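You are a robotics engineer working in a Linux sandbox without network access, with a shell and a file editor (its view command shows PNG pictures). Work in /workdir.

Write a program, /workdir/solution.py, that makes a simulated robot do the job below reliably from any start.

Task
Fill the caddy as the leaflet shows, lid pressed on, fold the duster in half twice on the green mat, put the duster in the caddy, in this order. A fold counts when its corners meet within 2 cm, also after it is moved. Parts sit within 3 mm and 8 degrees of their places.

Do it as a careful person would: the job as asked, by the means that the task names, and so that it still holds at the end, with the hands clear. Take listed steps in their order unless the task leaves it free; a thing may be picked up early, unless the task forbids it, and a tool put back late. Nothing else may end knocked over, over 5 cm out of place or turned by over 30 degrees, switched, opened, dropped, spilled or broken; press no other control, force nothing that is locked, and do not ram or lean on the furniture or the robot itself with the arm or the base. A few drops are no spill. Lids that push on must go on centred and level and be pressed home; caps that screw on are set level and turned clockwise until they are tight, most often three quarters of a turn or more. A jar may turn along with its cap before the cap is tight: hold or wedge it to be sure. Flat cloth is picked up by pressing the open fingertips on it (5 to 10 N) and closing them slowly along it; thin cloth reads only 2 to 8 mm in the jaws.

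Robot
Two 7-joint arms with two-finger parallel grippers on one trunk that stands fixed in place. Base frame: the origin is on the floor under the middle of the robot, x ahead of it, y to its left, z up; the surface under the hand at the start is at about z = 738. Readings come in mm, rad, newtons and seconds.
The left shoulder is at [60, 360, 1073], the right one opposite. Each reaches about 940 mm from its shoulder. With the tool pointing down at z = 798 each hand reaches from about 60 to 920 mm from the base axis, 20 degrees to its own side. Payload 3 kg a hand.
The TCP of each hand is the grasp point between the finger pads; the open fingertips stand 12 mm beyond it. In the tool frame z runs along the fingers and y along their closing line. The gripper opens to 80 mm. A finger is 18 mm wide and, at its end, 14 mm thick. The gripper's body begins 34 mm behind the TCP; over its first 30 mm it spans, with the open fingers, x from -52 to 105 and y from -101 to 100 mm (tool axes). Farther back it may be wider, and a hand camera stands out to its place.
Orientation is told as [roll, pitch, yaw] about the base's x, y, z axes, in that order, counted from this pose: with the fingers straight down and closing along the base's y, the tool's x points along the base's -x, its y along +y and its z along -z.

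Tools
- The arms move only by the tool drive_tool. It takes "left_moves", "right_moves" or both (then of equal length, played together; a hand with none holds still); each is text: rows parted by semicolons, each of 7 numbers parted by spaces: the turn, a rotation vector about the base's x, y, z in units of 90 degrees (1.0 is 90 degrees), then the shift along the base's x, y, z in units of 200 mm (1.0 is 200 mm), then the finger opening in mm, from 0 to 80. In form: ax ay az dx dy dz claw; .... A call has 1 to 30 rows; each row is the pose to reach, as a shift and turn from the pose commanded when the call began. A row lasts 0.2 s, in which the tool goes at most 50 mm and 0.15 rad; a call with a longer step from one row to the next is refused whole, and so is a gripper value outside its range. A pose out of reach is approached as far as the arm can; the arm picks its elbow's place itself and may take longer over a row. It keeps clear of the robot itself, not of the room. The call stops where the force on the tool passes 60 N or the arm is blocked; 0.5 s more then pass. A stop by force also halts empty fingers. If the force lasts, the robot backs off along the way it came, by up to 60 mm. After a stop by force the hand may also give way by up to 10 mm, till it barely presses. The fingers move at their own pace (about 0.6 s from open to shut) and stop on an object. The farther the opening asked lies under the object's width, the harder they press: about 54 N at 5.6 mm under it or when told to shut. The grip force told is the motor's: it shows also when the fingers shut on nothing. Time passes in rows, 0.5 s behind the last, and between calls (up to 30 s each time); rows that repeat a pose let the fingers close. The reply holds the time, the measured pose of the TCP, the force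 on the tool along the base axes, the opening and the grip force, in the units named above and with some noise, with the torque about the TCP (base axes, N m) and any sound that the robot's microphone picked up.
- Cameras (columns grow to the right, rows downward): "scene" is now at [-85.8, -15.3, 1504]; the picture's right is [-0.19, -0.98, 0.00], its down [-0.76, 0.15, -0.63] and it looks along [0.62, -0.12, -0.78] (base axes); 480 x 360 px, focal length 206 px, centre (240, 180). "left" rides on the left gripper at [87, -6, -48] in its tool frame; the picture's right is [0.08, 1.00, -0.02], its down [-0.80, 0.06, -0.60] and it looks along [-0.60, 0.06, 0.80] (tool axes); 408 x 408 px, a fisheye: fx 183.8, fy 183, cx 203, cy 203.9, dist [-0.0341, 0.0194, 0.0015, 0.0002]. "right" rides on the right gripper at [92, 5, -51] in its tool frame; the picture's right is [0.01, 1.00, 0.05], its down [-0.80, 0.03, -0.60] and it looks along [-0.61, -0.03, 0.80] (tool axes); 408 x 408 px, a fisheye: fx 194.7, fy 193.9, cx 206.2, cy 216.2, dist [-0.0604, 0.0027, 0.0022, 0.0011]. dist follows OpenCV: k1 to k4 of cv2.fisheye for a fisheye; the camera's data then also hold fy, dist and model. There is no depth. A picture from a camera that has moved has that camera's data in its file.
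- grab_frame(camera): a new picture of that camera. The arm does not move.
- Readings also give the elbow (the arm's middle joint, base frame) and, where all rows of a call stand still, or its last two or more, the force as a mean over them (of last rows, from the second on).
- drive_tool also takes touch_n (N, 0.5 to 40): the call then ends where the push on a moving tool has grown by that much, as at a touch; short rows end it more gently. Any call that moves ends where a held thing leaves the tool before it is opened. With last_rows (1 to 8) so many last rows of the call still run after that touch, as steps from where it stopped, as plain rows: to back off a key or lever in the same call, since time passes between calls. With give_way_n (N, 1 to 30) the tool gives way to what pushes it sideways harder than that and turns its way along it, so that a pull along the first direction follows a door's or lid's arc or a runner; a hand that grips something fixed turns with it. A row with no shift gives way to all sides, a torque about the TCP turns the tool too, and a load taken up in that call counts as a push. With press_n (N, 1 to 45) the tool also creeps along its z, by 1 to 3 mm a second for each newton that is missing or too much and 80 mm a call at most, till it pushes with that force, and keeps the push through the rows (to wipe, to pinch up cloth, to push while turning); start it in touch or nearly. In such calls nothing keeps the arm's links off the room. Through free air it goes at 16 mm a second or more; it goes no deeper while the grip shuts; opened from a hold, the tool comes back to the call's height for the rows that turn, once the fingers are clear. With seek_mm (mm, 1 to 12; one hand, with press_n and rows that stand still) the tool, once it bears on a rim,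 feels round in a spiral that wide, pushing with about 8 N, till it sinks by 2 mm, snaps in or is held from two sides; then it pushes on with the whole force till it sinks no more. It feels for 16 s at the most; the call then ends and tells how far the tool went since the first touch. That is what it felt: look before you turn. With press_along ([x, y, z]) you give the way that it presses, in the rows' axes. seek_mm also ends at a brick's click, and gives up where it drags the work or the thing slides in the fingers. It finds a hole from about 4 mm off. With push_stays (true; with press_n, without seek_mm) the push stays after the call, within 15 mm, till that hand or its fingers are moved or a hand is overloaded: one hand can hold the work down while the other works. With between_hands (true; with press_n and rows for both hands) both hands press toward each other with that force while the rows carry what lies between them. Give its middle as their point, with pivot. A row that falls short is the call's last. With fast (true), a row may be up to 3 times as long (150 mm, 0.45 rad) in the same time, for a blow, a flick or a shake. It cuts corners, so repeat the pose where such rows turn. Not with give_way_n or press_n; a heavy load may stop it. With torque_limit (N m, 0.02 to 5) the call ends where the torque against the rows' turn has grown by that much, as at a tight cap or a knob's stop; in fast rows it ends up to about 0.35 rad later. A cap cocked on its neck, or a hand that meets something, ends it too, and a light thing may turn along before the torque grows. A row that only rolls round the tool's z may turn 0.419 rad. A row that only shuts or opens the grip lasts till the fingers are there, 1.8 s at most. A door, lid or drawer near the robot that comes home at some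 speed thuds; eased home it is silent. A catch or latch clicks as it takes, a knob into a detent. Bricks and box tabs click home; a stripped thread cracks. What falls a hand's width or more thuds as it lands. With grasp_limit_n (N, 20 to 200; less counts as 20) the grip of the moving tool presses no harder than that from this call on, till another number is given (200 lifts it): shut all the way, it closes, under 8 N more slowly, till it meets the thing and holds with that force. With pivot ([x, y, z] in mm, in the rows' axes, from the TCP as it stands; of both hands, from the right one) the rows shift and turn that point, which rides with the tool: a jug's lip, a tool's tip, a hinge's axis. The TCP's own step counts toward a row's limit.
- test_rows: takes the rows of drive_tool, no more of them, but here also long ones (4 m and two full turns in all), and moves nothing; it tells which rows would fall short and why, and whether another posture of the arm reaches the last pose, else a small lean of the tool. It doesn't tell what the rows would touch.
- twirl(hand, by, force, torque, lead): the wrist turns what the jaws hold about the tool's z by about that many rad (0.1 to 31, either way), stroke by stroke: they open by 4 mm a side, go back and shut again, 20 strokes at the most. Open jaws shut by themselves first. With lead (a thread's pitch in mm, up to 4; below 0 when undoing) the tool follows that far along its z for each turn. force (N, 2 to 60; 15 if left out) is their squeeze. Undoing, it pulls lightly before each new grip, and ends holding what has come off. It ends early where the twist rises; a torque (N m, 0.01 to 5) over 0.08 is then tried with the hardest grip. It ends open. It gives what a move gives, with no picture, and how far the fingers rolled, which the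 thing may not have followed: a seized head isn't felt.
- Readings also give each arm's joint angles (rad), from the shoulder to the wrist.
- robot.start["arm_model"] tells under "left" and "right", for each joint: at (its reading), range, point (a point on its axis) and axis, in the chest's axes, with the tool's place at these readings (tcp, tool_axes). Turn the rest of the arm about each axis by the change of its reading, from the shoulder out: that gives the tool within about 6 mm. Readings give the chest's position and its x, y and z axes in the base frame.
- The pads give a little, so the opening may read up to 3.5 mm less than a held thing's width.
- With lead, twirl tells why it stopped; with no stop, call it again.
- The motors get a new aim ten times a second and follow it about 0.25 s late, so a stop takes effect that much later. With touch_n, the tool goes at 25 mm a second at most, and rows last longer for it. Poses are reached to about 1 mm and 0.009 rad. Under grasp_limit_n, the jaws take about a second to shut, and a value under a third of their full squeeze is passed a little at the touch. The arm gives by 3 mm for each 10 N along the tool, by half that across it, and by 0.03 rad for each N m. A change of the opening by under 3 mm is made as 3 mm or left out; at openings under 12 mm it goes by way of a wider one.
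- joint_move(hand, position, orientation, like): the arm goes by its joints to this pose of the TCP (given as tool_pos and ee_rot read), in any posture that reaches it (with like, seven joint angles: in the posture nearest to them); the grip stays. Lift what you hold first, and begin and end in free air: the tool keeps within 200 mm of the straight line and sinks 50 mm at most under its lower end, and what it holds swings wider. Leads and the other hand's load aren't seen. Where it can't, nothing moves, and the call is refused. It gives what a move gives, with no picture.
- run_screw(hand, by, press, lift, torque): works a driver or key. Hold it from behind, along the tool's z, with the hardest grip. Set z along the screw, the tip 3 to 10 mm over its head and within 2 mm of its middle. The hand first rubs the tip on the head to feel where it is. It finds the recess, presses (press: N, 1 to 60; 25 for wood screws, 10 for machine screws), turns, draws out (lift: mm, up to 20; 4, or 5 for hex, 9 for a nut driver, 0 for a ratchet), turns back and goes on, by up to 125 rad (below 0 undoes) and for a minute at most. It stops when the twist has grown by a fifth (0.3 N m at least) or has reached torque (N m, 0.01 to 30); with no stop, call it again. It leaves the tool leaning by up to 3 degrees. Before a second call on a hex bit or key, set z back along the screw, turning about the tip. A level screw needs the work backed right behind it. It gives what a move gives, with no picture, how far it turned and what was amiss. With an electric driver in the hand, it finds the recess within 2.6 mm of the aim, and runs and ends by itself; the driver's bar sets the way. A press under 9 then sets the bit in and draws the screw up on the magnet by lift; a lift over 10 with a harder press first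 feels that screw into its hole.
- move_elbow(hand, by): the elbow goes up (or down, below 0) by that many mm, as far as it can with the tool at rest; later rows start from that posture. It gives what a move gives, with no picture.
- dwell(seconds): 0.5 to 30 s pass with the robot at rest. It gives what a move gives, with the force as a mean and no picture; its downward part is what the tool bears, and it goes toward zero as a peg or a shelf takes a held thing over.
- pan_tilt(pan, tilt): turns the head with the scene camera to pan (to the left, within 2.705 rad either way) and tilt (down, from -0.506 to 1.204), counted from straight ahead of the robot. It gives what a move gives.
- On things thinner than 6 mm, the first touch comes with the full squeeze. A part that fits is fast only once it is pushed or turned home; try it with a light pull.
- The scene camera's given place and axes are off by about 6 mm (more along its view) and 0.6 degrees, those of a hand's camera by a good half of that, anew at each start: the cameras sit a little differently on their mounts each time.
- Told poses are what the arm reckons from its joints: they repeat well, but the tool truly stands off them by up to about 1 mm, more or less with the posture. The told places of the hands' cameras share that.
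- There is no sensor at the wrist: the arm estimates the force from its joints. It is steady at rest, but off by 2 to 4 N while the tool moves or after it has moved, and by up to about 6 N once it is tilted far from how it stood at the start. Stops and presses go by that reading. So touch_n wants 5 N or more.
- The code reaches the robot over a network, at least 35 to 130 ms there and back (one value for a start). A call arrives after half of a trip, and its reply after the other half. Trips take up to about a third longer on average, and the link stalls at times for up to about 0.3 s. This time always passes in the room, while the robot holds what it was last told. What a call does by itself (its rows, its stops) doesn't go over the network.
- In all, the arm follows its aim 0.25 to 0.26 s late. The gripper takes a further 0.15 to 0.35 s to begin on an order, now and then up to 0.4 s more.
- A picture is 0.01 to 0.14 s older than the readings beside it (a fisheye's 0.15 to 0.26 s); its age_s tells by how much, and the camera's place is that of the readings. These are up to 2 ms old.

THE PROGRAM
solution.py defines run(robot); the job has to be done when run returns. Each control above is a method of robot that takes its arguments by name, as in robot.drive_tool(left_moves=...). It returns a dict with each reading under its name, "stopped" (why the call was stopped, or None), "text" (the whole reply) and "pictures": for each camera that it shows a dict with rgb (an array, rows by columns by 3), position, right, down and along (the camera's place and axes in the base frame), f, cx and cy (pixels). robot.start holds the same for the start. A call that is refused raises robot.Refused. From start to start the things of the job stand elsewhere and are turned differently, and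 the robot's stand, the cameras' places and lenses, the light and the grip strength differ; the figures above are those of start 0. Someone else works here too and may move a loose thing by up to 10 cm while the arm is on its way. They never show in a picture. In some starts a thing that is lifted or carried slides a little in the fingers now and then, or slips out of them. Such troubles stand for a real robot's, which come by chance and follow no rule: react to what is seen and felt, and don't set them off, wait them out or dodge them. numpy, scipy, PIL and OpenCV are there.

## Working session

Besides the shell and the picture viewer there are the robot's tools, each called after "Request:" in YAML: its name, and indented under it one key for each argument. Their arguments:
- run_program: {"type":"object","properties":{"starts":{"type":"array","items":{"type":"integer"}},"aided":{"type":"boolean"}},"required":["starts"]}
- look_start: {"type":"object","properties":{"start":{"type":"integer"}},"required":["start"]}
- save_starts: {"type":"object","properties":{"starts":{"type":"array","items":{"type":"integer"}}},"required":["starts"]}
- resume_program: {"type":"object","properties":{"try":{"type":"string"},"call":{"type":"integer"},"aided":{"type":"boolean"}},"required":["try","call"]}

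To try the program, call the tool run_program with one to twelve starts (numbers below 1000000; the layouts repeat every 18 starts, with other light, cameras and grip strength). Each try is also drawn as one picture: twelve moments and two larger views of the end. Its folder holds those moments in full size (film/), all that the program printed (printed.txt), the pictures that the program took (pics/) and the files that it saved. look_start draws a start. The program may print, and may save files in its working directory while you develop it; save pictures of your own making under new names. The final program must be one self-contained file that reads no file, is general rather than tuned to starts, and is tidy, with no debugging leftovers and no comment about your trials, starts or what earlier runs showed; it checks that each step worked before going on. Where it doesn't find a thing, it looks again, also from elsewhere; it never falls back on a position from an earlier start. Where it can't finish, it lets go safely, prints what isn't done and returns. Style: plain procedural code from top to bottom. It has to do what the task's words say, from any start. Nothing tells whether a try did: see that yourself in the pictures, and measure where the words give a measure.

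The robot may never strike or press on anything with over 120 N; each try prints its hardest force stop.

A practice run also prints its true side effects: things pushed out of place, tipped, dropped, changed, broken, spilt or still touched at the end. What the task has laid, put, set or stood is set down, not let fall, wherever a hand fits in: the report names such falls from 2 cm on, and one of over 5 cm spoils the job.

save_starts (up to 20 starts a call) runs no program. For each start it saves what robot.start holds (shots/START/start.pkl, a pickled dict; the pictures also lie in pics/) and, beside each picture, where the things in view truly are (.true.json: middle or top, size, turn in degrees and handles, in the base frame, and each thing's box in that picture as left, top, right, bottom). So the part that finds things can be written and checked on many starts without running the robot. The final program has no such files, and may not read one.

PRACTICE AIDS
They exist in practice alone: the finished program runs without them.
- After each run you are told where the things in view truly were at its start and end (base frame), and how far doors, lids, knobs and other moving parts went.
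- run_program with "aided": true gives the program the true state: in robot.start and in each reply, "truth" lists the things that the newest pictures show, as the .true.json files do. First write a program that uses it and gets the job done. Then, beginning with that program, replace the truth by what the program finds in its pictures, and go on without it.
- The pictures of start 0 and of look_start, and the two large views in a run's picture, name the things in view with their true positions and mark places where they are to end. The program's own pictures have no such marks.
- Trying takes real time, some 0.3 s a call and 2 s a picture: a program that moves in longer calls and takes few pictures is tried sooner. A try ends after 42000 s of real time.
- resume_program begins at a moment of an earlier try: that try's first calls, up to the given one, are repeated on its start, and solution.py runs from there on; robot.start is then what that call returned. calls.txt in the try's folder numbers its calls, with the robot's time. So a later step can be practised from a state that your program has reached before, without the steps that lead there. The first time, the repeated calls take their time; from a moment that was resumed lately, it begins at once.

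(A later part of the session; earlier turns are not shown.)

```bash
cd /workdir && cat src/e_parts.py
```

```text
# ---------------------------------------------------------------- close looks

def viewpoints(hand, place, distance=115):
    """Poses that bring the hand camera over a place, or as nearly so as reach and room allow."""
    choices = []
    inward = heading(bearing(SHOULDER[hand] - place))
    for short, pitch in ((0, 10), (0, 25), (50, 10), (50, 30), (100, -10)):
        for yaw in range(0, 360, 15):
            axes = facing(yaw, pitch)
            if short < 100 or heading(yaw) @ inward < -0.7:
                choices.append((place + distance * UP + short * inward - axes @ CAMERA, axes, 1.5 * short + 2 * abs(pitch - 10)))
    return ranked_poses(hand, choices, 80, job.load.get(hand))


def look_at(hand, place, distance=115):
    travel_to_best(hand, viewpoints(hand, place, distance), hold=1)
    return take_picture(hand)


def take_turn(place):
    """The right hand wherever it reaches with ease, else the nearer one; the other makes way."""
    right_reaches = apart(place, SHOULDER["right"]) < max(740, apart(place, SHOULDER["left"]))
    park("left" if right_reaches else "right")
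    return "right" if right_reaches else "left"


def sight_seat(name, distance=115):
    """Look down on the recess or the hole, and put the caddy where it is seen."""
    expected = caddy_place(name, height_of("block"))
    found = find_circle(look_at("right", expected, distance), expected, job.scale * RADIUS[name], distance / 3)
    if found is None:
        raise Setback(f"the caddy's {name} is not where it was expected")
    job.caddy.centre = job.caddy.centre + found - expected
    return found


def measure_caddy():
    """Find the caddy's recess and hole, and from them its place, its yaw and the size of the things."""
    for last in (False, True):
        try:
            recess = sight_seat("recess", 150)
            break
        except Setback:
            job.caddy.yaw += 180
            if last:
                raise
    expected = caddy_place("hole", height_of("block"))
    picture = look_at("right", (recess + expected) / 2, 150)
    recess = find_circle(picture, recess, job.scale * RADIUS["recess"], 15)
    hole = find_circle(picture, expected, job.scale * RADIUS["hole"], 30)
    if recess is None or hole is None:
        raise Setback("the caddy's hole was not found")
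    job.scale = apart(recess, hole) / apart(IN_CADDY["recess"], IN_CADDY["hole"])
    job.caddy.yaw = bearing(recess - hole) - 90
    job.caddy.centre = above(job.caddy.centre + recess - caddy_place("recess"), 0)


def calibrate_camera():
    """See the recess and the hole from several sides, and work out how the right camera sits on its hand."""
    names = ("recess", "hole")
    seats = np.array([caddy_place(name, height_of("block")) for name in names])
    sightings = []
    for seat, turn, distance in ((0, 0, 110), (1, 0, 110), (1, 150, 110), (0, 150, 110), (0, 150, 230), (0, 0, 230)):
        wanted = facing(bearing(seats[0] - SHOULDER["right"]) + turn)
        poses = viewpoints("right", seats[seat], distance)
        travel_to_best("right", sorted(poses, key=lambda pose: -round(np.sum(pose[1] * wanted), 2)), hold=1)
        picture = take_picture("right")
        for index, name in enumerate(names):
            found = find_circle(picture, seats[index], job.scale * RADIUS[name], 18)
            if found is not None:
                sightings.append((picture, index, project(picture, found)))

    def misfits(values):
        places = seats + np.c_[values[6:].reshape(2, 2), [0, 0]]
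        pixels = [project({**picture, **corrected_camera(picture, values[:6])}, places[index]) - pixel
                  for picture, index, pixel in sightings]
        return np.concatenate([*pixels, 0.5 * values[:6] / [3, 3, 3, 0.005, 0.005, 0.005]])

    fit = least_squares(misfits, np.zeros(10), loss="soft_l1")
    log('calib', len(sightings), fit.x[:3], np.degrees(fit.x[3:6]), np.abs(fit.fun).max())
    if len(sightings) < 7 or np.percentile(np.abs(fit.fun), 85) > 1.5:
        raise Setback("the views of the caddy do not agree")
    job.camera_error["right"] = fit.x[:6]


def find_caddy():
    job.caddy = None
    feel_table()
    measure_caddy()
    calibrate_camera()
    measure_caddy()


# ---------------------------------------------------------------- picking up and setting down

def lowest_grasp(axes, grip):
    """Height of the TCP at which the fingertips just clear what lies under them."""
    return 1.5 + np.abs(axes[2]) @ [9, grip / 2 + 14, TIP]


def grasp(hand, point, axes, width, extent):
    """Come down gently round a part, whose outer points are extent, and shut the fingers on it."""
    if go(hand, point, axes, step=5, touch_n=8) and position(hand)[2] > point[2] + 3:
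        raise Setback("the fingers met something on their way down")
    work_fingers([hand], [0, 0], grasp_limit_n=200)
    local = (extent - point) @ axes
    job.load[hand] = SimpleNamespace(width=width, axes=axes, box=[local.min(0), local.max(0)],
                                     height=position(hand)[2] - extent[:, 2].min())
    check_hold(hand)


def holds(hand):
    return hand in job.load and abs(opening(hand) - job.load[hand].width) < 7


def check_hold(hand):
    if not holds(hand):
        raise Setback("the fingers do not hold the part")


def let_go(hand, wider=20):
    job.load.pop(hand, None)
    work_fingers([hand], [min(opening(hand) + wider, 80)] * 2)


def set_down(hand, spot, turns=range(0, 360, 20)):
    """Lay what the hand holds on the mat, turned by one of these angles (the first are liked best) since it lay."""
    load = job.load[hand]
    choices = [(above(spot, load.height), turned(UP, turn) @ load.axes, 3 * rank) for rank, turn in enumerate(turns)]
    travel_to_best(hand, ranked_poses(hand, choices, 80), back=8)
    check_hold(hand)
    touch_down(hand, 10)
    let_go(hand)
    shift([hand], 110 * UP)


def fit_in(choices, depth, push):
    """Bring the held part over its seat, which it enters by that depth, and push it in; give what is left to go."""
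    point, axes = travel_to_best("right", ranked_poses("right", choices, opening("right") + 15), back=depth + 20)
    check_hold("right")
    go_exactly("right", point + (depth + 12) * UP, axes)
    touch_down("right", depth + 20)
    log('touched', position("right") - point, force("right"))
    if position("right")[2] > point[2] + depth / 2:
        work_fingers(["right"], [0] * 3, press_n=12, press_along=[0, 0, -1], seek_mm=5)
        log('sought', position("right") - point)
    press_down("right", push)
    log('pressed', position("right") - point, force("right"), opening("right"))
    return position("right")[2] - point[2]


# ---------------------------------------------------------------- the tin and its lid

def find_round(name, picture, near, within):
    """The middle of the top of the tin or the lid, or None; only the lid has a label inside its rim."""
    found = find_circle(picture, near, job.scale * RADIUS[name], within)
    if found is None or is_yellow(sample(picture, level_grid(found, 12, 1), "tint")).mean() < 0.5:
        return None
    if name == "lid":
        return find_circle(picture, found, job.scale * RADIUS["label"], 5)
    return found if find_circle(picture, found, 0.85 * job.scale * RADIUS["label"], 5) is None else None


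def rim(name, middle):
    return np.array([middle + job.scale * RADIUS[name] * heading(angle) for angle in range(0, 360, 30)])


def pick_round(name, guesses):
    """Take the tin or the lid in the upright right hand, bringing it nearer first if need be.

    Gives the middle of its underside in tool axes."""
    for guess in guesses:
        hand, top = take_turn(guess), above(guess, ground(guess) + height_of(name))
        top = find_round(name, look_at(hand, top), top, 40)
        if top is not None:
            break
    else:
        raise Setback(f"the {name} was not found")
    forget(top, 45)
    upright = hand == "right" and apart(top, SHOULDER[hand]) < 780
    foot, choices = top - height_of(name) * UP, []
    for pitch in (0,) if upright else (0, 10, 20, 30, 40, -10, -20):
        for yaw in range(0, 360, 15):
            axes = facing(yaw, pitch)
            choices.append((foot + max(0.85 * height_of(name), lowest_grasp(axes, 80)) * UP, axes, 2 * abs(pitch)))
    point, axes = travel_to_best(hand, ranked_poses(hand, choices, 80), back=25, grip=80)
    grasp(hand, point, axes, 2 * job.scale * RADIUS[name], rim(name, foot))
    if upright:
        return (foot - position(hand)) @ tool_axes(hand) * [1, 0, 1]
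    spot = open_spot(BETWEEN_HANDS, 110)
    set_down(hand, spot)
    return pick_round(name, [spot])


def upright_choices(seat, foot):
    """Poses of the upright hand that bring a point, given in tool axes, to a seat."""
    return [(seat - facing(yaw) @ foot, facing(yaw), 0) for yaw in job.caddy.yaw + np.arange(0, 360, 15)]


def seat_tin():
    """Stand the tin in the caddy's recess."""
    survey()
    foot = pick_round("tin", job.guesses["tin"])
    floor = above(sight_seat("recess", 125), height_of("recess"))
    fit_in(upright_choices(floor, foot), height_of("block") - height_of("recess"), 12)
    let_go("right", 14)
    shift(["right"], 80 * UP, hold=1)
    top = floor + height_of("tin") * UP
    aslant = find_round("tin", take_picture("right"), top, 20)
    straight = find_round("tin", look_at("right", top), top, 20)
    log('tin seen', aslant is not None and aslant - top, straight is not None and straight - top)
    if aslant is None or straight is None or apart(straight, top) > 9 or apart(aslant, straight) > 3:
        raise Setback("the tin does not stand in its recess")
    stow("recess", job.scale * RADIUS["lid"], height_of("recess") + height_of("tin") - 3)


def set_lid():
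    """Set the lid on the tin."""
    survey()
    foot = pick_round("lid", job.guesses["lid"])
    expected = caddy_place("recess", height_of("recess") + height_of("tin"))
    top = find_round("tin", look_at("right", expected), expected, 35)
    if top is None:
        raise Setback("the tin is not where it was put")
    job.caddy.centre = job.caddy.centre + top - expected
    overlap = height_of("tin") + height_of("lid") - height_of("closed tin")
    fit_in(upright_choices(top - overlap * UP, foot), overlap, 20)
    let_go("right", 14)
    shift(["right"], 50 * UP)


def lid_on_tin():
    """The middle of the lid's top if it lies on the tin, else None."""
    top = caddy_place("recess", height_of("recess") + height_of("closed tin"))
    return find_round("lid", look_at("right", top), top, 20)


def close_tin():
    """Put the lid on the tin and press it home."""
    if lid_on_tin() is None:
        set_lid()
    top = lid_on_tin()
    if top is None:
        raise Setback("the lid does not lie on the tin")
    travel_to_best("right", ranked_poses("right", upright_choices(top + 14 * UP, [0, 0, TIP]), 0), grip=0, hold=2)
    touch_down("right", 18)
    press_down("right", 40)
    proud = position("right")[2] - TIP - top[2]
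    log('lid proud', proud, force("right"))
    shift(["right"], 30 * UP)
    work_fingers(["right"], [80, 80])
    if proud > 2.5:
        foot, axes = top + (proud - height_of("lid")) * UP, tool_axes("right")
        grasp("right", foot + lowest_grasp(axes, 80) * UP, axes, 2 * job.scale * RADIUS["lid"], rim("lid", foot))
        raise Setback("the lid did not go home")


# ---------------------------------------------------------------- the brush

def find_brush(picture, near):
    """The end of the red handle and the level direction from it to the bristles, or None."""
    grid = level_grid(near, 120, 1)
    red = redness(sample(picture, grid, "tint")) * in_view(picture, grid)
    handle = grid[largest_patch(ndimage.binary_opening(red > max(0.65 * np.percentile(red, 99.3), 0.35), iterations=2))]
    if len(handle) < 700:
        return None
    along = np.linalg.svd(handle - handle.mean(0), full_matrices=False)[2][0]
    spread = (handle - handle.mean(0)) @ along
    if abs(np.ptp(spread) / (job.scale * HANDLE_LENGTH) - 1) > 0.15:
        return None
    along *= -np.sign(spread.min() + spread.max())  # the handle thickens toward the bristles
    return handle.mean(0) - 0.543 * job.scale * HANDLE_LENGTH * along, along


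def slanted_grasp(place, yaw):
    """The grasp of a lying brush from which a quarter turn of the hand stands it on its handle."""
    axes = facing(yaw, 43)
    return above(place, ground(place) + lowest_grasp(axes, 50)), axes


def pick_brush(guesses, turned_round=False):
    """Take the brush aslant in the right hand, laying it handy first if need be.

    Gives its handle's end and its direction in tool axes."""
    width, length = height_of("brush"), job.scale * BRUSH_LENGTH
    for guess in guesses:
        hand, near = take_turn(guess), above(guess, ground(guess) + width / 2)
        found = find_brush(look_at(hand, near, 135), near)
        if found:
            break
    else:
        raise Setback("the brush was not found")
    end, along = found
    for share in np.linspace(0, 1, 9):
        forget(end + share * length * along, 24)
    extent = np.concatenate([rectangle(end + length / 2 * along + side * width / 2 * UP, bearing(along), length, width)
                             for side in (-1, 1)])
    slanted = slanted_grasp(end + 0.7 * length * along, bearing(along))
    if hand == "right" and ranked_poses(hand, [(*slanted, 0)], 62) and in_reach(*route(hand, *slanted)):
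        travel(hand, slanted[0] + 25 * UP, slanted[1], grip=50)
        grasp(hand, *slanted, width, extent)
        return (end - width / 6 * UP - position(hand)) @ tool_axes(hand) * [1, 0, 1], unit(along + 0.035 * UP) @ slanted[1]
    if turned_round:
        raise Setback("the brush does not lie handy")

    middle, choices = end + 0.57 * length * along, []
    for turn in (0, 180):
        for pitch, roll in ((0, 0), (20, 0), (35, 0), (-15, 0), (0, 12), (0, -12), (20, 12), (20, -12)):
            axes = facing(bearing(along) + turn, pitch, roll)
            choices.append((above(middle, ground(middle) + lowest_grasp(axes, 45)), axes, abs(pitch) + 4 * abs(roll)))
    grasp(hand, *travel_to_best(hand, ranked_poses(hand, choices, 45), back=25, grip=45), width, extent)
    spot = open_spot(BETWEEN_HANDS, 130)
    yaws = bearing(spot - SHOULDER["right"]) + np.array([80, 60, 100, 120, 40, 140, 160, -60, -80])
    set_down(hand, spot, [yaw - bearing(along) for yaw in yaws if ranked_poses("right", [(*slanted_grasp(spot, yaw), 0)], 80)])
    return pick_brush([spot], True)


def stand_brush():
    """Stand the brush on its handle in the caddy's hole."""
    survey()
    hole = sight_seat("hole")
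    end, along = pick_brush(job.guesses["brush"])
    lying = tool_axes("right") @ along
    upright = turned(np.cross(lying, UP), np.degrees(np.arccos(lying[2]))) @ tool_axes("right")
    floor, depth = above(hole, height_of("hole")), height_of("block") - height_of("hole")
    choices = [(floor - turned(UP, turn) @ upright @ end, turned(UP, turn) @ upright, 0) for turn in range(0, 360, 10)]
    if shift(["right"], 22 * UP, step=8):
        raise Setback("the brush slipped")
    point, axes = travel_to_best("right", ranked_poses("right", choices, 40), back=depth + 20, hold=1)
    seen = find_circle(take_picture("right"), hole, job.scale * RADIUS["hole"], 15)
    log('brush', tt('wax brush'), hole, seen is not None and seen - hole, bearing(axes[:, 2]) - job.caddy.yaw, np.array(job.readings['right_joint angles']))
    if seen is None or apart(seen, hole) > 5:
        raise Setback("the caddy's hole is not where it was")
    if fit_in([(point, axes, 0)], depth, 12) > 0.65 * depth:
        raise Setback("the brush did not enter its hole")
    let_go("right")
    go("right", position("right") - 60 * tool_axes("right")[:, 2], step=15, hold=1)
    handle = np.array([[hole + height * UP + side * axes[:, 1] for side in range(-12, 13)] for height in (15, 30, 45)])
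    if (redness(sample(take_picture("right"), handle, "tint")) > 0.5).sum(1).min() < 6:
        raise Setback("the brush does not stand in its hole")
    shift(["right"], 100 * UP)
    stow("hole", 14, height_of("hole") + job.scale * BRUSH_LENGTH)
```

```bash
cd /workdir && cat src/f_cloth.py
```

```text
# ---------------------------------------------------------------- seeing the duster

def choose_bench():
    """Choose the stretch of the mat's front edge behind which the duster is folded."""
    middle = job.mat.mean(0)
    front = min((job.mat + np.roll(job.mat, 1, axis=0)) / 2, key=lambda side: unit(side - middle)[0])
    job.ahead = bearing(middle - front)
    left = heading(job.ahead + 90)

    def merit(spot):
        reach = max(apart(spot + 290 * heading(job.ahead) + 135 * SIDE[hand] * left, SHOULDER[hand]) for hand in HANDS)
        return 2 * min(np.abs((caddy_outline() - spot) @ left).min(), 260) - reach

    job.edge = max((front + offset * left for offset in range(-240, 241, 10)), key=merit)


def bench(ahead, left=0.0, height=0.0):
    """A point told from the middle of the chosen stretch of the mat's front edge."""
    return above(job.edge + ahead * heading(job.ahead) + left * heading(job.ahead + 90), height)


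def trace_duster(picture, near):
    """The duster's shape on a grid round a place, or None if it is not in the picture."""
    grid = level_grid(near, 280, 1)
    tint, seen = sample(picture, grid, "tint"), in_view(picture, grid)
    on_mat = np.minimum(depth_inside(job.mat, grid), -35 - depth_inside(caddy_outline(), grid))
    rough = largest_patch(ndimage.binary_opening(is_yellow(tint) & seen & (on_mat > -10), iterations=3))
    if rough.sum() < 90 ** 2:
        return None
    warmth, yellowness, away = tint[..., 0], tint[..., 0] - tint[..., 1], ndimage.distance_transform_edt(~rough)
    mask = np.where(on_mat > 10, (warmth > 0.5 * np.median(warmth[rough])) & (away < 25),
                    (yellowness > 0.5 * np.median(yellowness[rough])) & (away < 8))
    mask = ndimage.binary_fill_holes(largest_patch(ndimage.binary_opening(mask)))
    cells = cv2.findContours(mask.astype(np.uint8), cv2.RETR_EXTERNAL, cv2.CHAIN_APPROX_NONE)[0][0][:, 0, ::-1]
    outline = grid[tuple(cells.T)]
    centre, _, yaw = cv2.minAreaRect(outline[:, :2].astype(np.float32))
    yaw = job.ahead + wrap(4 * (yaw - job.ahead)) / 4
    return SimpleNamespace(grid=grid, mask=mask, cells=cells, outline=outline, area=int(mask.sum()), centre=above(centre, 0),
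                           yaw=yaw, depth=np.ptp(outline @ heading(yaw)), width=np.ptp(outline @ heading(yaw + 90)),
                           corners=outer_corners(outline, yaw), eye=picture["place"],
                           whole=not (mask & ~ndimage.binary_erosion(seen, iterations=4)).any())


def see_duster(near, height=330):
    """Look down on the duster; if it is not near this place, search the mat for it."""
    for _ in range(3):
        hand, axes = take_turn(near), facing(job.ahead, 10)
        travel(hand, above(near, height) - axes @ CAMERA, axes, hold=1, grip=80)
        duster = trace_duster(take_picture(hand), above(near, 3))
        if duster and duster.whole and apart(duster.centre, near) < 90:
            return duster
        if duster:
            near, height = duster.centre, 380
        else:
            survey()
            near, height = job.things["duster"].mean(0) if len(job.things["duster"]) else bench(170), 380
    raise Setback("the duster was not found")


def duster_tips(duster):
    """Where the outline juts out: the place, the way inward and how much of a disc round it is cloth."""
    disc = np.linalg.norm(level_grid(np.zeros(3), 40, 1), axis=-1) < 40
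    cover = correlate(duster.mask, disc / disc.sum())[tuple(duster.cells.T)]
    cover = ndimage.gaussian_filter1d(cover, 1, mode="wrap")
    cloth, tips = duster.grid[duster.mask], []
    for index in np.flatnonzero((cover == ndimage.minimum_filter1d(cover, 55, mode="wrap")) & (cover < 0.44)):
        place = duster.outline[index]
        inward = unit(cloth[np.linalg.norm(cloth - place, axis=1) < 45].mean(0) - place)
        tips.append(SimpleNamespace(place=place, inward=inward, cover=cover[index]))
    return tips


def outer_corners(outline, yaw):
    """The outline's four corners as they lie on the bench: far left, near left, near right, far right."""
    reaches = [outline @ heading(yaw + angle) for angle in (45, 135, 225, 315)]
    return np.array([outline[reach > reach.max() - 2].mean(0) for reach in reaches])


def measure_corners(duster):
    """Put the duster's corners where they are seen from straight above, at the heights that follow from both views."""
    for index, aslant in enumerate(duster.corners):
        view = trace_duster(look_at("right", aslant, 230), aslant)
        if view is None:
            raise Setback("the duster is no longer where it was")
        corner = outer_corners(view.outline, duster.yaw)[index]
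        rays = np.array([view.eye - corner, aslant - duster.eye])
        duster.corners[index] = corner + np.linalg.lstsq(rays.T, aslant - corner, rcond=None)[0][0] * rays[0]
    return duster


def corner_faults(duster):
    """How far the outline stays from making a right angle at each corner."""
    faults = []
    for index, corner in enumerate(outer_corners(duster.outline, duster.yaw)):
        sides = np.array([heading(duster.yaw + 90 * index), heading(duster.yaw + 90 * index + 90)])
        spread = duster.outline[np.linalg.norm(duster.outline - corner, axis=1) < 70] @ sides.T
        faults.append(np.linalg.norm(spread - spread.max(0), axis=1).min())
    return np.array(faults)


def skew_of(duster):
    """By how much the diagonal from far left to near right is longer than the other."""
    return np.linalg.norm(duster.corners[0] - duster.corners[2]) - np.linalg.norm(duster.corners[1] - duster.corners[3])


# ---------------------------------------------------------------- handling cloth

def slide_duster(duster, turn, *goals):
    """Press the open fingers on the duster, turn it on the mat and slide its middle to each goal."""
    cloth = duster.grid[ndimage.distance_transform_edt(duster.mask) > 25]
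    start = cloth[np.linalg.norm(cloth - duster.grid[duster.mask].mean(0), axis=1).argmin()]
    hand = take_turn(start)
    yaw = bearing(start - SHOULDER[hand]) - 45 * SIDE[hand] - turn / 2
    travel(hand, above(start, 45), facing(yaw), grip=60)
    touch_down(hand, 37)
    offset = turned(UP, turn) @ (position(hand) - duster.centre)
    move(*({hand: (goal + offset, facing(yaw + turn))} for goal in goals), step=20, press_n=4)
    shift([hand], 70 * UP)


def holds_cloth(hand):
    return 0.7 < opening(hand) < 15


def carry(*stops, **options):
    """Move hands that hold the duster."""
    arrive(*stops, **options)
    if not all(holds_cloth(hand) for hand in stops[0]):
        raise Setback("the duster slipped out of a hand")


def hover(poses, height, grip):
    """Bring the hands from the sides to this height over {hand: (place, axes)}."""
    outward = heading(job.ahead + 90)
    stops = [{hand: (above(place + aside * SIDE[hand] * outward, height + rise), axes) for hand, (place, axes) in poses.items()}
             for aside, rise in ((70, 130), (0, 45), (0, 0))]
    arrive(*stops[:2], step=45, grip=grip)
    arrive(stops[2], step=25)


def pinch(poses, grip):
    """Press the open fingertips on the cloth at {hand: (place, axes)} and shut them."""
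    hover(poses, 18, grip)
    work_fingers(poses, [grip] * 4 + [0] * 2, press_n=10, grasp_limit_n=45)
    trace('pinched', *[opening(h) for h in poses], pics=list(poses)[-1:])
    if not all(holds_cloth(hand) for hand in poses):
        raise Setback("the fingers did not get hold of the duster")


def let_cloth_go(hands, grip):
    """Open the fingers while they bear lightly on the cloth, which smooths out the pinch, and lift them."""
    work_fingers(hands, [0] * 3 + [grip] * 2, press_n=5)
    shift(hands, 70 * UP)


def hold_across(ahead, height, span, splay=0.0, lean=0.0):
    """Poses of both hands on a line along the mat's front edge, cameras outward.

    The cameras are turned ahead by splay, and the hands lean ahead by lean."""
    return {hand: (bench(ahead, SIDE[hand] * span / 2, height),
                   turned(heading(job.ahead + 90), lean) @ facing(job.ahead - SIDE[hand] * (90 + splay), -7 * (span < 150)))
            for hand in HANDS}


# ---------------------------------------------------------------- spreading the duster

def best_tips(duster):
    """The two tips most likely to be neighbouring corners; seen from the cloth, the first is the left one."""
    pairs, tips = [], duster_tips(duster)
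    for left in tips:
        for right in tips:
            span = apart(left.place, right.place)
            if 45 < span < 330:
                outward = bearing(left.place - right.place) - 90
                bulge = ((duster.outline - left.place) @ heading(outward)).max()
                blunt = max(left.cover, 0.25) + max(right.cover, 0.25)
                pairs.append((0.05 * span - 400 * blunt - bulge - 0.25 * abs(wrap(outward - job.fresh_side)), left, right))
    if not pairs:
        raise Setback("the duster shows no corners")
    return max(pairs, key=lambda pair: pair[0])[1:]


def tip_pose(tip):
    return tip.place + 22 * tip.inward, facing(bearing(tip.inward))


def shake_out(left, right):
    """Lift the duster by two tips, draw them apart, and pull it back onto the mat over the front edge."""
    pinch({"right": tip_pose(right)}, PINCH)
    if apart(left.place, right.place) < 260:
        line = bearing(left.place - right.place)
        carry({"right": (above(left.place - max(210, apart(left.place, position("right"))) * heading(line), 70), facing(line))}, step=20)
        travel("left", above(left.place - 15 * heading(line), 130), facing(line + 180), hold=1)
        duster = trace_duster(take_picture("left"), above(left.place, 8))
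        if duster is None:
            raise Setback("the duster's second corner is not in view")
        left = min(duster_tips(duster), key=lambda tip, place=left.place: apart(tip.place, place) + 300 * tip.cover)
    pinch({"left": tip_pose(left)}, PINCH)
    span = apart(position("left"), position("right"))
    carry({hand: (above(position(hand), 200), tool_axes(hand)) for hand in HANDS}, hold_across(120, 330, span))
    move(hold_across(120, 330, max(span, 225)), step=10, touch_n=5)
    span = apart(position("left"), position("right"))
    trace('stretched', span, (force('right') - force('left'))[1] / 2)
    splay = np.interp(span, [150, 230], [0, 40])
    carry(*(hold_across(ahead, height, span, splay) for ahead, height in ((-35, 330), (-35, 190), (40, 50), (295, 19))))
    let_cloth_go(HANDS, PINCH)


def stroke_corner(duster, index):
    """Hold the duster down with one hand, and stroke it out to a corner with the other."""
    hand, other = HANDS if index < 2 else HANDS[::-1]
    corner = duster.corners[index]
    outward = heading(duster.yaw + 45 + 90 * index)
    axes = facing(bearing(-outward))
    hover({hand: (corner - 85 * outward, axes), other: (corner - 310 * outward, facing(bearing(outward)))}, 18, 0)
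    work_fingers([other], [0] * 4, press_n=15, push_stays=True)
    rows = rows_through([{hand: (above(corner + 30 * outward, 18), axes)}], 12)[hand]
    drive({hand: [(position(hand), axes, 0)] * 4 + rows}, press_n=4)
    shift([hand], 50 * UP)
    shift(HANDS, 70 * UP)


def untuck_corners(duster):
    """Turn the worst corners to the front and slide them over the table's edge, where they fall open."""
    faults = corner_faults(duster)
    worst = (faults + np.roll(faults, -1)).argmax()
    slide_duster(duster, wrap(job.ahead + 90 - 90 * worst - duster.yaw), bench(180), bench(45), bench(180))


def pull_square(duster):
    """Draw the shorter diagonal out with both hands."""
    skew = skew_of(duster)
    ends = [above(end, 0) for end in duster.corners[[1, 3] if skew > 0 else [0, 2]]]
    ways = {hand: SIDE[hand] * unit(ends[0] - ends[1]) for hand in HANDS}
    hover({hand: (end - 55 * ways[hand], facing(bearing(-ways[hand]))) for hand, end in zip(HANDS, ends)}, 18, 30)
    pulls = [0] * 4 + list(np.linspace(0, 5 + 0.3 * abs(skew), 6))
    drive({hand: [(position(hand) + pull * ways[hand], tool_axes(hand), 30) for pull in pulls] for hand in HANDS}, press_n=6)
    shift(HANDS, 70 * UP)


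def smooth_out():
    """Work on the open duster until it lies flat and square on the bench; give its shape."""
    untucked = False
    for leeway in np.linspace(1, 1.8, 12):
        duster = see_duster(bench(180))
        faults = corner_faults(duster)
        trace('faults', faults.round(), pics=[])
        if faults.max() > 14 * leeway and not untucked:
            log('untuck')
            untuck_corners(duster)
            untucked = True
        elif abs(duster.yaw - job.ahead) > 15 or apart(duster.centre, bench(180)) > 50:
            log('slide')
            slide_duster(duster, job.ahead - duster.yaw, bench(180))
        else:
            heights = measure_corners(duster).corners[:, 2] - job.table
            log('measured', in_bench(duster.corners), round(skew_of(duster)))
            flaws = np.maximum(faults / 14, heights / 24)
            if flaws.max() > leeway:
                log('stroke', flaws.argmax())
                stroke_corner(duster, flaws.argmax())
            elif abs(skew_of(duster)) > 7 * leeway:
                log('pull')
                pull_square(duster)
            else:
                return duster
    raise Setback("the duster does not lie flat")


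def spread_duster():
    """Lay the duster out flat on the bench; give its shape."""
    duster = see_duster(bench(170))
    if duster.area < 0.85 * DUSTER ** 2:
        left, right = best_tips(duster)
        turn = wrap(job.ahead + 90 - bearing(left.place - right.place))
        if abs(turn) > 50 or apart(duster.centre, bench(170)) > 160:
            slide_duster(duster, turn, bench(170))
            duster, job.fresh_side = see_duster(bench(170)), job.ahead
            left, right = best_tips(duster)
        trace('seen', duster.area, left.cover, right.cover, apart(left.place, right.place), pics=[])
        shake_out(left, right)
        duster, job.fresh_side = see_duster(bench(170)), job.ahead + 180
        trace('shaken', duster.area, corner_faults(duster), pics=[])
    if duster.area < 0.68 * DUSTER ** 2:
        raise Setback("the duster did not fall open")
    return smooth_out()
```

```bash
cd /workdir && cat src/f_fold.py dev/hooks.py dev/build.sh dev/x_full.py dev/x_try.py dev/sub.py dev/lib.py dev/vis.py dev/masks.py
```

```text
# ---------------------------------------------------------------- folding the duster

def fold_across(duster):
    """Pinch up the duster's middle line, let its halves hang, and pull it back onto the mat doubled."""
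    corners = duster.corners * [1, 1, 0]
    along, across = corners[[0, 3]].mean(0) - corners[[1, 2]].mean(0), corners[:2].mean(0) - corners[2:].mean(0)
    line, poses = unit(across + np.cross(UP, along)), {}
    crossing = duster.outline[np.abs((duster.outline - corners.mean(0)) @ np.cross(line, UP)) < 1]
    for hand in HANDS:
        outward = SIDE[hand] * line
        poses[hand] = (crossing[(crossing @ outward).argmax()] - 15 * outward, facing(bearing(-outward), -7))
    pinch(poses, PINCH)
    log('at', in_bench(np.array([position(h) for h in HANDS])))
    drop, span = np.linalg.norm(along) / 2, apart(position("left"), position("right"))
    carry({hand: (above(position(hand), 100), tool_axes(hand)) for hand in HANDS}, hold_across(100, drop + 35, span), step=25, hold=2)
    trace('hang', span, pics=HANDS)
    carry(hold_across(-70, drop + 35, span), hold_across(-70, 50, span),
          *(hold_across(ahead, height, span, lean=16) for ahead, height in ((-10, 25), (20, 20), (drop + 40, 20))), step=20)
    work_fingers(HANDS, [25, 25])
    shift(HANDS, 70 * UP)
    return see_duster(bench(120), 280)


def fold_duster():
    """Spread the duster out and fold it in half twice, so that its corners meet at the near left."""
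    survey()
    choose_bench()
    strip = fold_across(spread_duster())
    trace('ONCE', strip.depth, strip.width, pics=[])
    slide_duster(strip, job.ahead - 90 - strip.yaw, bench(175))
    strip = measure_corners(see_duster(bench(175)))
    trace('turned', strip.depth, strip.width, pics=[])
    square = fold_across(strip)
    trace('TWICE', square.depth, square.width, pics=[])


def pick_folded():
    """Pinch up all four layers near the corners that meet; give the middle and the yaw that the duster had."""
    duster = see_duster(bench(120), 230)
    place, axes = duster.corners[1] - 68 * heading(duster.yaw + 135), facing(duster.yaw + 135)
    job.things["duster"] = np.empty((0, 3))
    travel("right", above(place, 45), axes, grip=80)
    go("right", above(place, 24))
    work_fingers(["right"], [80] * 5 + [0] * 2, press_n=10, grasp_limit_n=60)
    trace('stack pinched', opening("right"))
    extent = (rectangle(duster.centre - 65 * UP, duster.yaw, duster.depth, duster.width) - position("right")) @ axes
    job.load["right"] = SimpleNamespace(width=opening("right"), axes=axes, box=[extent.min(0) * [1, 1, 0], extent.max(0)], height=24)
    return duster.centre, duster.yaw


def stow_duster():
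    """Lay the folded duster in the caddy's tray."""
    centre, yaw = pick_folded()
    offset, tray, choices = position("right") - centre, caddy_place("tray", height_of("tray") + 8), []
    for quarter in range(0, 360, 90):
        turn = turned(UP, job.caddy.yaw + quarter - yaw)
        for lean in (0, 10):
            choices.append((tray + turn @ offset, turned(np.cross(tray - SHOULDER["right"], UP), lean) @ turn @ tool_axes("right"), 4 * lean))
    poses = ranked_poses("right", choices, 80)
    go("right", above(centre, 110), step=20)
    trace('lifted', opening("right"))
    point, axes = travel_to_best("right", poses, back=100)
    trace('over', opening("right"))
    carry({"right": (point + 45 * axes[:, 0] + 70 * UP, axes)}, {"right": (point, axes)}, step=15)
    let_cloth_go(["right"], 80)
    trace('STOWED')
    for out in (0, 30):
        go("right", point - out * axes[:, 0] + 35 * UP, grip=0)
        touch_down("right", 48)
        shift(["right"], 45 * UP)
    look_at("right", tray, 200)
    trace('patted')




# ---- development hooks
import pickle, time, sys, copy, traceback
DEV = SimpleNamespace(n=0, truth={}, tag='', t0=time.time(), log=open('log.txt', 'w'), keep=True, calls=0, last={}, limit=1e9)
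def log(*a):
    txt = ' '.join(np.array2string(x, precision=1, suppress_small=True, separator=',', max_line_width=999).replace('\n', '').replace(' ', '') if isinstance(x, np.ndarray) else ('%.2f' % x if isinstance(x, (float, np.floating)) else str(x)) for x in a)
    DEV.log.write('[%d %.0f] %s\n' % (DEV.calls, job.readings['time_s'], txt)); DEV.log.flush()
def note_truth(r):
    tr = r.get('truth') or []
    if isinstance(tr, dict): tr = tr['things']
    for t in tr: DEV.truth[t['name'] + ('_top' if 'top' in t else '')] = t
def where(): return '<'.join([f.name for f in traceback.extract_stack()[::-1] if f.filename == traceback.extract_stack()[-1].filename and f.name not in ('where', 'call', 'drive', 'move', 'go', 'run', 'take_picture', 'snap')][:3])
class Spy:
    def __init__(s, robot):
        s.r = robot; s.start = robot.start; s.Refused = robot.Refused; note_truth(robot.start); DEV.calls = 0
    def __getattr__(s, name):
        def call(**k):
            if job.readings['time_s'] > DEV.limit: DEV.limit = 1e9; raise TimeoutError('time cap')
            r = getattr(s.r, name)(**k); DEV.calls += 1; note_truth(r); DEV.last = r
            if r.get('stopped') and 'as much as was asked' not in r['stopped']: log('STOP', where(), r['stopped'][:110])
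            if name == 'test_rows' and 'short' in r['text']: log('SHORT', where(), r['text'][:150])
            ex = {k: v for k, v in r.items() if 'sound' in k or 'heard' in k or 'microphone' in k}
            if ex: log('SOUND', where(), ex)
            return r
        return call
_take_picture = take_picture
def take_picture(camera):
    p = _take_picture(camera); DEV.n += 1
    if DEV.keep and 'survey' not in where():
        d = {k: v for k, v in p.items() if k != 'tint'}; d['truth'] = DEV.last.get('truth'); d['table'] = getattr(job, 'table', None); d['tools'] = {h: (position(h), tool_axes(h), opening(h)) for h in HANDS}
        d['state'] = {k: v for k, v in job.__dict__.items() if k not in ('robot', 'readings', 'grid')}; d['call'] = DEV.calls
        pickle.dump(d, open('snap_%03d_%s_%s.pkl' % (DEV.n, camera, DEV.tag or where().replace('look_at<', '').split('<')[0]), 'wb'))
    return p
def snap(camera, tag):
    DEV.tag = tag; p = take_picture(camera); DEV.tag = ''; return p
def true(name, key='centre'): return np.array(DEV.truth[name][key], float)
def dev_begin(robot):
    job.robot = Spy(robot); job.readings = dict(robot.start)
    if 'left_tool_pos' not in job.readings: job.readings.update(robot.dwell(seconds=0.5))
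    job.grip = {h: min(opening(h), 80) if job.readings[h + '_gripper_force'] < 5 else 0 for h in HANDS}
    job.camera_error = {h: np.zeros(6) for h in HANDS}; job.mat_tint = {}; job.table = 740.; job.caddy = None; job.scale = 1.0; job.surveys = 0; job.load = {}; job.stowed = []
def dev_resume(robot, f):
    dev_begin(robot); st = pickle.load(open('/workdir/runs/' + f, 'rb'))['state']; st.pop('grip'); job.__dict__.update(st)
def tt(n): t = DEV.truth.get(n); return t and (t['centre'], t['tilt'], t['foot_top_z'])
import os
def variant():
    q = open('/workdir/dev/queue.txt').read().split('\n')
    n = max(int(d[:3]) for d in os.listdir('/workdir/runs') if d[:3].isdigit())
    try: n = int(os.path.basename(os.getcwd())[:3])
    except Exception: pass
    return q[1 + n - int(q[0])].split()
def corners(): return true('duster', 'own_corners') - job.table * UP
def gaps():
    c = corners(); return np.array([np.linalg.norm(c[i] - c[j]) for i, j in ((0, 1), (2, 3), (1, 2), (3, 0), (0, 2), (1, 3))]).round().astype(int)
def trace(tag, *a, pics=['right']):
    for h in pics: snap(h, tag)
    if 'duster' not in DEV.truth: return log(tag, *a)
    c = corners(); d = c - job.edge * [1, 1, 0]; b = np.c_[d @ heading(job.ahead), d @ heading(job.ahead + 90), c[:, 2]].round().astype(int)
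    log(tag, *a, '|', b, DEV.truth['duster']['lies_open'], gaps())
def in_bench(c): d = c - job.edge; return np.c_[d @ heading(job.ahead), d @ heading(job.ahead + 90), d[:, 2]].round().astype(int)
#!/bin/bash
# build.sh [experiment]  : dev build with hooks; no argument: final build
cd /workdir
if [ -z "$1" ]; then cat src/*.py > solution.py; else cat src/*.py dev/hooks.py "$@" > solution.py; fi
python -m py_compile solution.py && python -m pyflakes solution.py 2>/dev/null | head
def run(robot):
    try:
        dev_begin(robot); DEV.keep = False; job.fresh_side = 0
        persist(find_caddy, 3)
        for step in (seat_tin, close_tin, stand_brush): persist(step, 7)
        DEV.keep = True; snap('right', 'filled'); log('FILLED')
        DEV.limit = job.readings['time_s'] + 650
        persist(fold_duster, 4); persist(stow_duster, 1)
    except Exception as e:
        log('CRASH', traceback.format_exc()[-400:])
    snap('right', 'end')
def run(robot):
    dev_resume(robot, '050_start4/snap_023_right_see_duster.pkl'); DEV.limit = job.readings['time_s'] + 200
    op, r, H = map(float, variant()); log('variant', op, r, H)
    d = see_duster(bench(180)); trace('flat', pics=[])
    out = {h: heading(d.yaw + 180 - 45 * SIDE[h]) for h in HANDS}
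    pinch({h: (corners()[i] - r * out[h], facing(bearing(-out[h]))) for h, i in zip(HANDS, (0, 3))}, op)
    span = apart(position('left'), position('right')) - 0.6 * op
    carry(hold_across(80, 100, span, -45), hold_across(80, 320, span, -45), step=25); trace('hang', span, pics=HANDS)
    carry(*(hold_across(a, h, span, -45) for a, h in ((-45, 320), (-45, H), (235, H))), step=25); trace('dragged', pics=HANDS)
    def over(short, height):
        c = corners(); o = {h: heading(job.ahead + 180 - 45 * SIDE[h]) for h in HANDS}
        return {h: (above(c[i] - (r + 0.4 * op) * o[h] + short * heading(job.ahead), height), facing(bearing(-o[h]))) for h, i in zip(HANDS, (1, 2))}
    carry(over(70, 120), over(25, 70), step=15); trace('near', pics=HANDS)
    carry(over(0, 30), step=10); trace('over', pics=HANDS)
    carry(over(0, 19), step=10)
    work_fingers(HANDS, [0] * 3, press_n=4)
    drive({h: [(position(h) + k * 0.4 * op * tool_axes(h)[:, 0], tool_axes(h), op) for k in (0, 0.3, 0.6, 1, 1)] for h in HANDS}, press_n=4)
    trace('opened', pics=HANDS)
    shift(HANDS, 70 * UP); trace('released', pics=HANDS)
    see_duster(bench(120), 280)
def sub(f, a, b):
    s = open('/workdir/' + f).read(); assert s.count(a) >= 1, (f, a); open('/workdir/' + f, 'w').write(s.replace(a, b))
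import sys, glob, pickle, json, os
sys.path.insert(0, '/workdir/dev')
import vis
for f in sorted(glob.glob('/workdir/src/*.py')): exec(compile(open(f).read(), f, 'exec'))
np.set_printoptions(precision=2, suppress=True, linewidth=200)
def fix(p):
    p.setdefault('place', np.array(p['position'], float)); p.setdefault('axes', np.array([p['right'], p['down'], p['along']], float)); return p
def load(f): return fix(pickle.load(open(f, 'rb')))
def alltruth(pics):
    T = {}
    for p in pics: T.update(vis.things(p))
    return T
class FakeRobot:
    def grab_frame(s, camera): return {'pictures': {camera: s.p}}
def retake(f):
    p = pickle.load(open(f, 'rb')); h = 'left' if '_left_' in f else 'right'
    job.robot = FakeRobot(); job.robot.p = p; job.readings = {}
    for k, (pos, ax, op) in p['tools'].items():
        job.readings.update({k + '_tool_pos': pos, k + '_ee_rot': Rotation.from_matrix(ax @ TOOL_DOWN.T).as_euler('xyz'), k + '_grip_width': op})
    if 'state' in p: job.__dict__.update(p['state'])
    return take_picture(h)
def reset():
    job.__dict__.clear(); job.camera_error = {h: np.zeros(6) for h in HANDS}; job.mat_tint = {}; job.table = 738.; job.caddy = None; job.scale = 1.0
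def draw_map(pics, f=0.75):
    g = job.grid; im = np.zeros(g.shape); n = np.zeros(g.shape[:2])
    for p in pics: v = in_view(p, g); im += sample(p, g) * v[..., None]; n += v
    im = (im / np.maximum(n, 1)[..., None])[..., ::-1].astype(np.uint8).copy()
    px = lambda q: (int((q[1] - g[0, 0, 1]) / CELL), int((q[0] - g[0, 0, 0]) / CELL))
    im[job.free ^ ndimage.binary_erosion(job.free)] = (0, 255, 0)
    for k, c in (('others', (255, 0, 0)), ('parts', (255, 255, 255)), ('duster', (0, 0, 0))):
        for q in job.things.get(k, []): im[px(q)[::-1]] = c
    for o in (job.mat, caddy_outline()): cv2.polylines(im, [np.array([px(q) for q in o])], True, (255, 0, 255))
    for k, c in (('tin', (0, 255, 255)), ('lid', (255, 255, 0)), ('brush', (0, 0, 255))): cv2.circle(im, px(job.guesses[k][0]), 14, c, 1)
    return im[::-1, ::-1][50:-70].copy()
import sys, pickle, glob, os, numpy as np, cv2
def project(pic, pts):
    A = np.array([pic['right'], pic['down'], pic['along']], float)
    q = (np.asarray(pts, float) - np.array(pic['position'], float)) @ A.T
    if pic.get('model') == 'fisheye':
        r = np.hypot(q[..., 0], q[..., 1]) + 1e-9
        th = np.arctan2(r, q[..., 2]); k = pic['dist']
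        s = th * (1 + k[0] * th**2 + k[1] * th**4 + k[2] * th**6 + k[3] * th**8) / r
    else: s = 1 / np.maximum(q[..., 2], 1e-6)
    return np.stack([pic['cx'] + pic['f'] * q[..., 0] * s, pic['cy'] + pic.get('fy', pic['f']) * q[..., 1] * s], -1)
def things(pic):
    t = pic.get('truth') or []
    if isinstance(t, dict): t = t['things']
    return {x['name'] + ('_top' if 'top' in x else ''): x for x in t}
def ortho(pic, c, z, half=160, res=1.0):
    g = np.arange(-half, half, res)
    X, Y = np.meshgrid(c[0] - g, c[1] - g, indexing='ij')
    uv = project(pic, np.stack([X, Y, np.full_like(X, z)], -1)).astype(np.float32)
    return cv2.remap(pic['rgb'][..., ::-1].copy(), uv[..., 0], uv[..., 1], cv2.INTER_CUBIC)
def tile(ims, cols, out):
    H = max(i.shape[0] for i in ims); W = max(i.shape[1] for i in ims)
    ims = [np.pad(i, ((0, H - i.shape[0]), (0, W - i.shape[1]), (0, 0))) for i in ims]
    while len(ims) % cols: ims.append(np.zeros_like(ims[0]))
    cv2.imwrite(out, np.vstack([np.hstack(ims[i:i + cols]) for i in range(0, len(ims), cols)]))
COL = [(0, 0, 255), (255, 0, 0), (255, 0, 255), (255, 255, 255)]
def label(f): return f.split('/')[-2].split('_')[-1][5:] + ':' + os.path.basename(f)[5:-4]
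if __name__ == '__main__':
    mode, out, cols, half, res = sys.argv[1], sys.argv[2], int(sys.argv[3]), float(sys.argv[4]), float(sys.argv[5])
    ims = []
    for f in sys.argv[6:]:
        p = pickle.load(open(f, 'rb')); T = things(p)
        if 'duster' not in T: continue
        d = T['duster']; c = np.array(d['centre']); cs = np.array(d['own_corners'])
        if mode == 'top':
            z = T['green mat_top']['top'][2] if 'green mat_top' in T else cs[:, 2].min()
            im = ortho(p, c, z, half, res); o = np.array(p['position'])
            q = o + (cs - o) * ((z - o[2]) / (cs[:, 2] - o[2]))[:, None]
            uv = np.stack([c[1] - q[:, 1] + half, c[0] - q[:, 0] + half], 1) / res
        else:
            m = project(p, c); M = np.array([[1 / res, 0, (half - m[0]) / res], [0, 1 / res, (half - m[1]) / res]])
            if p.get('model') == 'fisheye': M = -M + [[0, 0, 2 * half / res]] * 2
            im = cv2.warpAffine(p['rgb'][..., ::-1].copy(), M, (int(2 * half / res),) * 2, flags=cv2.INTER_CUBIC)
            uv = project(p, cs) @ M[:, :2].T + M[:, 2]
        for i, u in enumerate(uv): cv2.circle(im, tuple(int(x) for x in u), 7, COL[i], 1)
        cv2.putText(im, label(f), (3, 15), 0, 0.5, (0, 0, 255), 1); ims.append(im)
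    tile(ims, cols, out)
exec(open('/workdir/dev/lib.py').read())
ims=[]
for f in sys.argv[3:]:
    p=retake(f); t=vis.things(p).get('duster')
    if not t: continue
    d=trace_duster(p, above(t['centre'],2))
    if not d: continue
    im=sample(p,d.grid)[...,::-1].astype(np.uint8).copy(); im[tuple(d.cells.T)]=(0,0,0)
    px=lambda q:(int(q[1]-d.grid[0,0,1]),int(q[0]-d.grid[0,0,0]))
    for i,c in enumerate(t['own_corners']): cv2.circle(im,px(c),7,vis.COL[i],2)
    for c in d.corners: cv2.circle(im,px(c),3,(0,255,0),-1)
    M=cv2.getRotationMatrix2D((280,280),180-job.ahead,1); im=cv2.warpAffine(im,M,(561,561))[85:-85,85:-85]
    im=cv2.resize(im,None,fx=float(sys.argv[2]),fy=float(sys.argv[2]),interpolation=cv2.INTER_AREA)
    cv2.putText(im,vis.label(f)[:7],(3,15),0,0.5,(0,0,255),1); ims.append(im)
vis.tile(ims,int(sys.argv[1]),'/tmp/a.png')
```

View /workdir/start0/pics/000_scene.png

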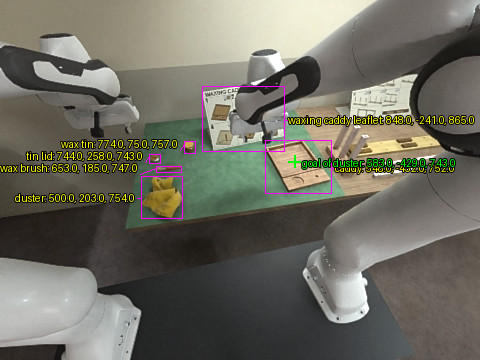

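```bash
cd /workdir && ls runs | tail -30 | tr '\n' ' '; ls runs/*/snap_*lid*.pkl | sed 's/.*snap_[0-9]*_//' | sort | uniq -c; ls runs/*/snap_*tin*.pkl | sed 's/.*snap_[0-9]*_//' | sort | uniq -c; grep -h "brush (" runs/057_*/log.txt | sed 's/.*\] \([-0-9.]* \[[^]]*\]\)$/\1/' ; grep -A4 FILLED runs/057_start2/log.txt 2>/dev/null | cut -c1-200; du -sh runs; df -h /workdir | tail -1
```

```text
041_start9 042_start0 043_start0 044_start0 045_start0 046_start4 047_start4 048_start4 049_start4 050_start4 051_start4 052_start4 053_start4 054_start4 055_start4 056_start4 057_start0 057_start1 057_start11 057_start12 057_start13 057_start14 057_start15 057_start16 057_start3 057_start5 057_start6 057_start9 058_start4 059_start4       9 left_lid.pkl
      9 left_tin.pkl
     34 right_close_tin.pkl
     31 right_seat_tin.pkl
-2.23 [1.,-1.,-1.9,2.7,-2.6,0.3,1.3]
27.95 [1.4,-0.8,-2.,2.8,-0.2,-0.3,-1.2]
183.04 [1.5,-0.6,-1.8,2.5,-0.5,1.4,-2.7]
35.48 [1.3,-0.9,-2.,2.6,-2.5,0.,1.]
14.34 [1.1,-0.9,-1.9,2.6,-2.6,0.1,1.3]
17.90 [0.8,-0.9,-2.,2.7,-2.5,-0.,1.]
-9.68 [-1.,1.1,0.9,1.7,-0.2,0.2,-1.]
32.55 [-2.1,1.2,1.2,2.6,-2.,0.3,0.4]
3.90 [-0.9,1.,0.9,1.7,-0.,0.2,-1.1]
-12.94 [-2.,1.1,1.3,2.6,-2.4,0.5,1.2]
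9.29 [-1.2,0.7,1.,2.2,-2.6,0.1,1.7]
2.5G	runs
/dev/vda        252G  4.0G   78G   5% /
```

```bash
cd /workdir && python dev/masks.py 6 0.55 $(head -12 dev/heaps.txt)
```

```text
Traceback (most recent call last):
  File "/workdir/dev/masks.py", line 6, in <module>
    d=trace_duster(p, above(t['centre'],2))
  File "/workdir/src/f_cloth.py", line 37, in trace_duster
    yaw = job.ahead + wrap(4 * (yaw - job.ahead)) / 4
          ^^^^^^^^^
AttributeError: 'types.SimpleNamespace' object has no attribute 'ahead'
```

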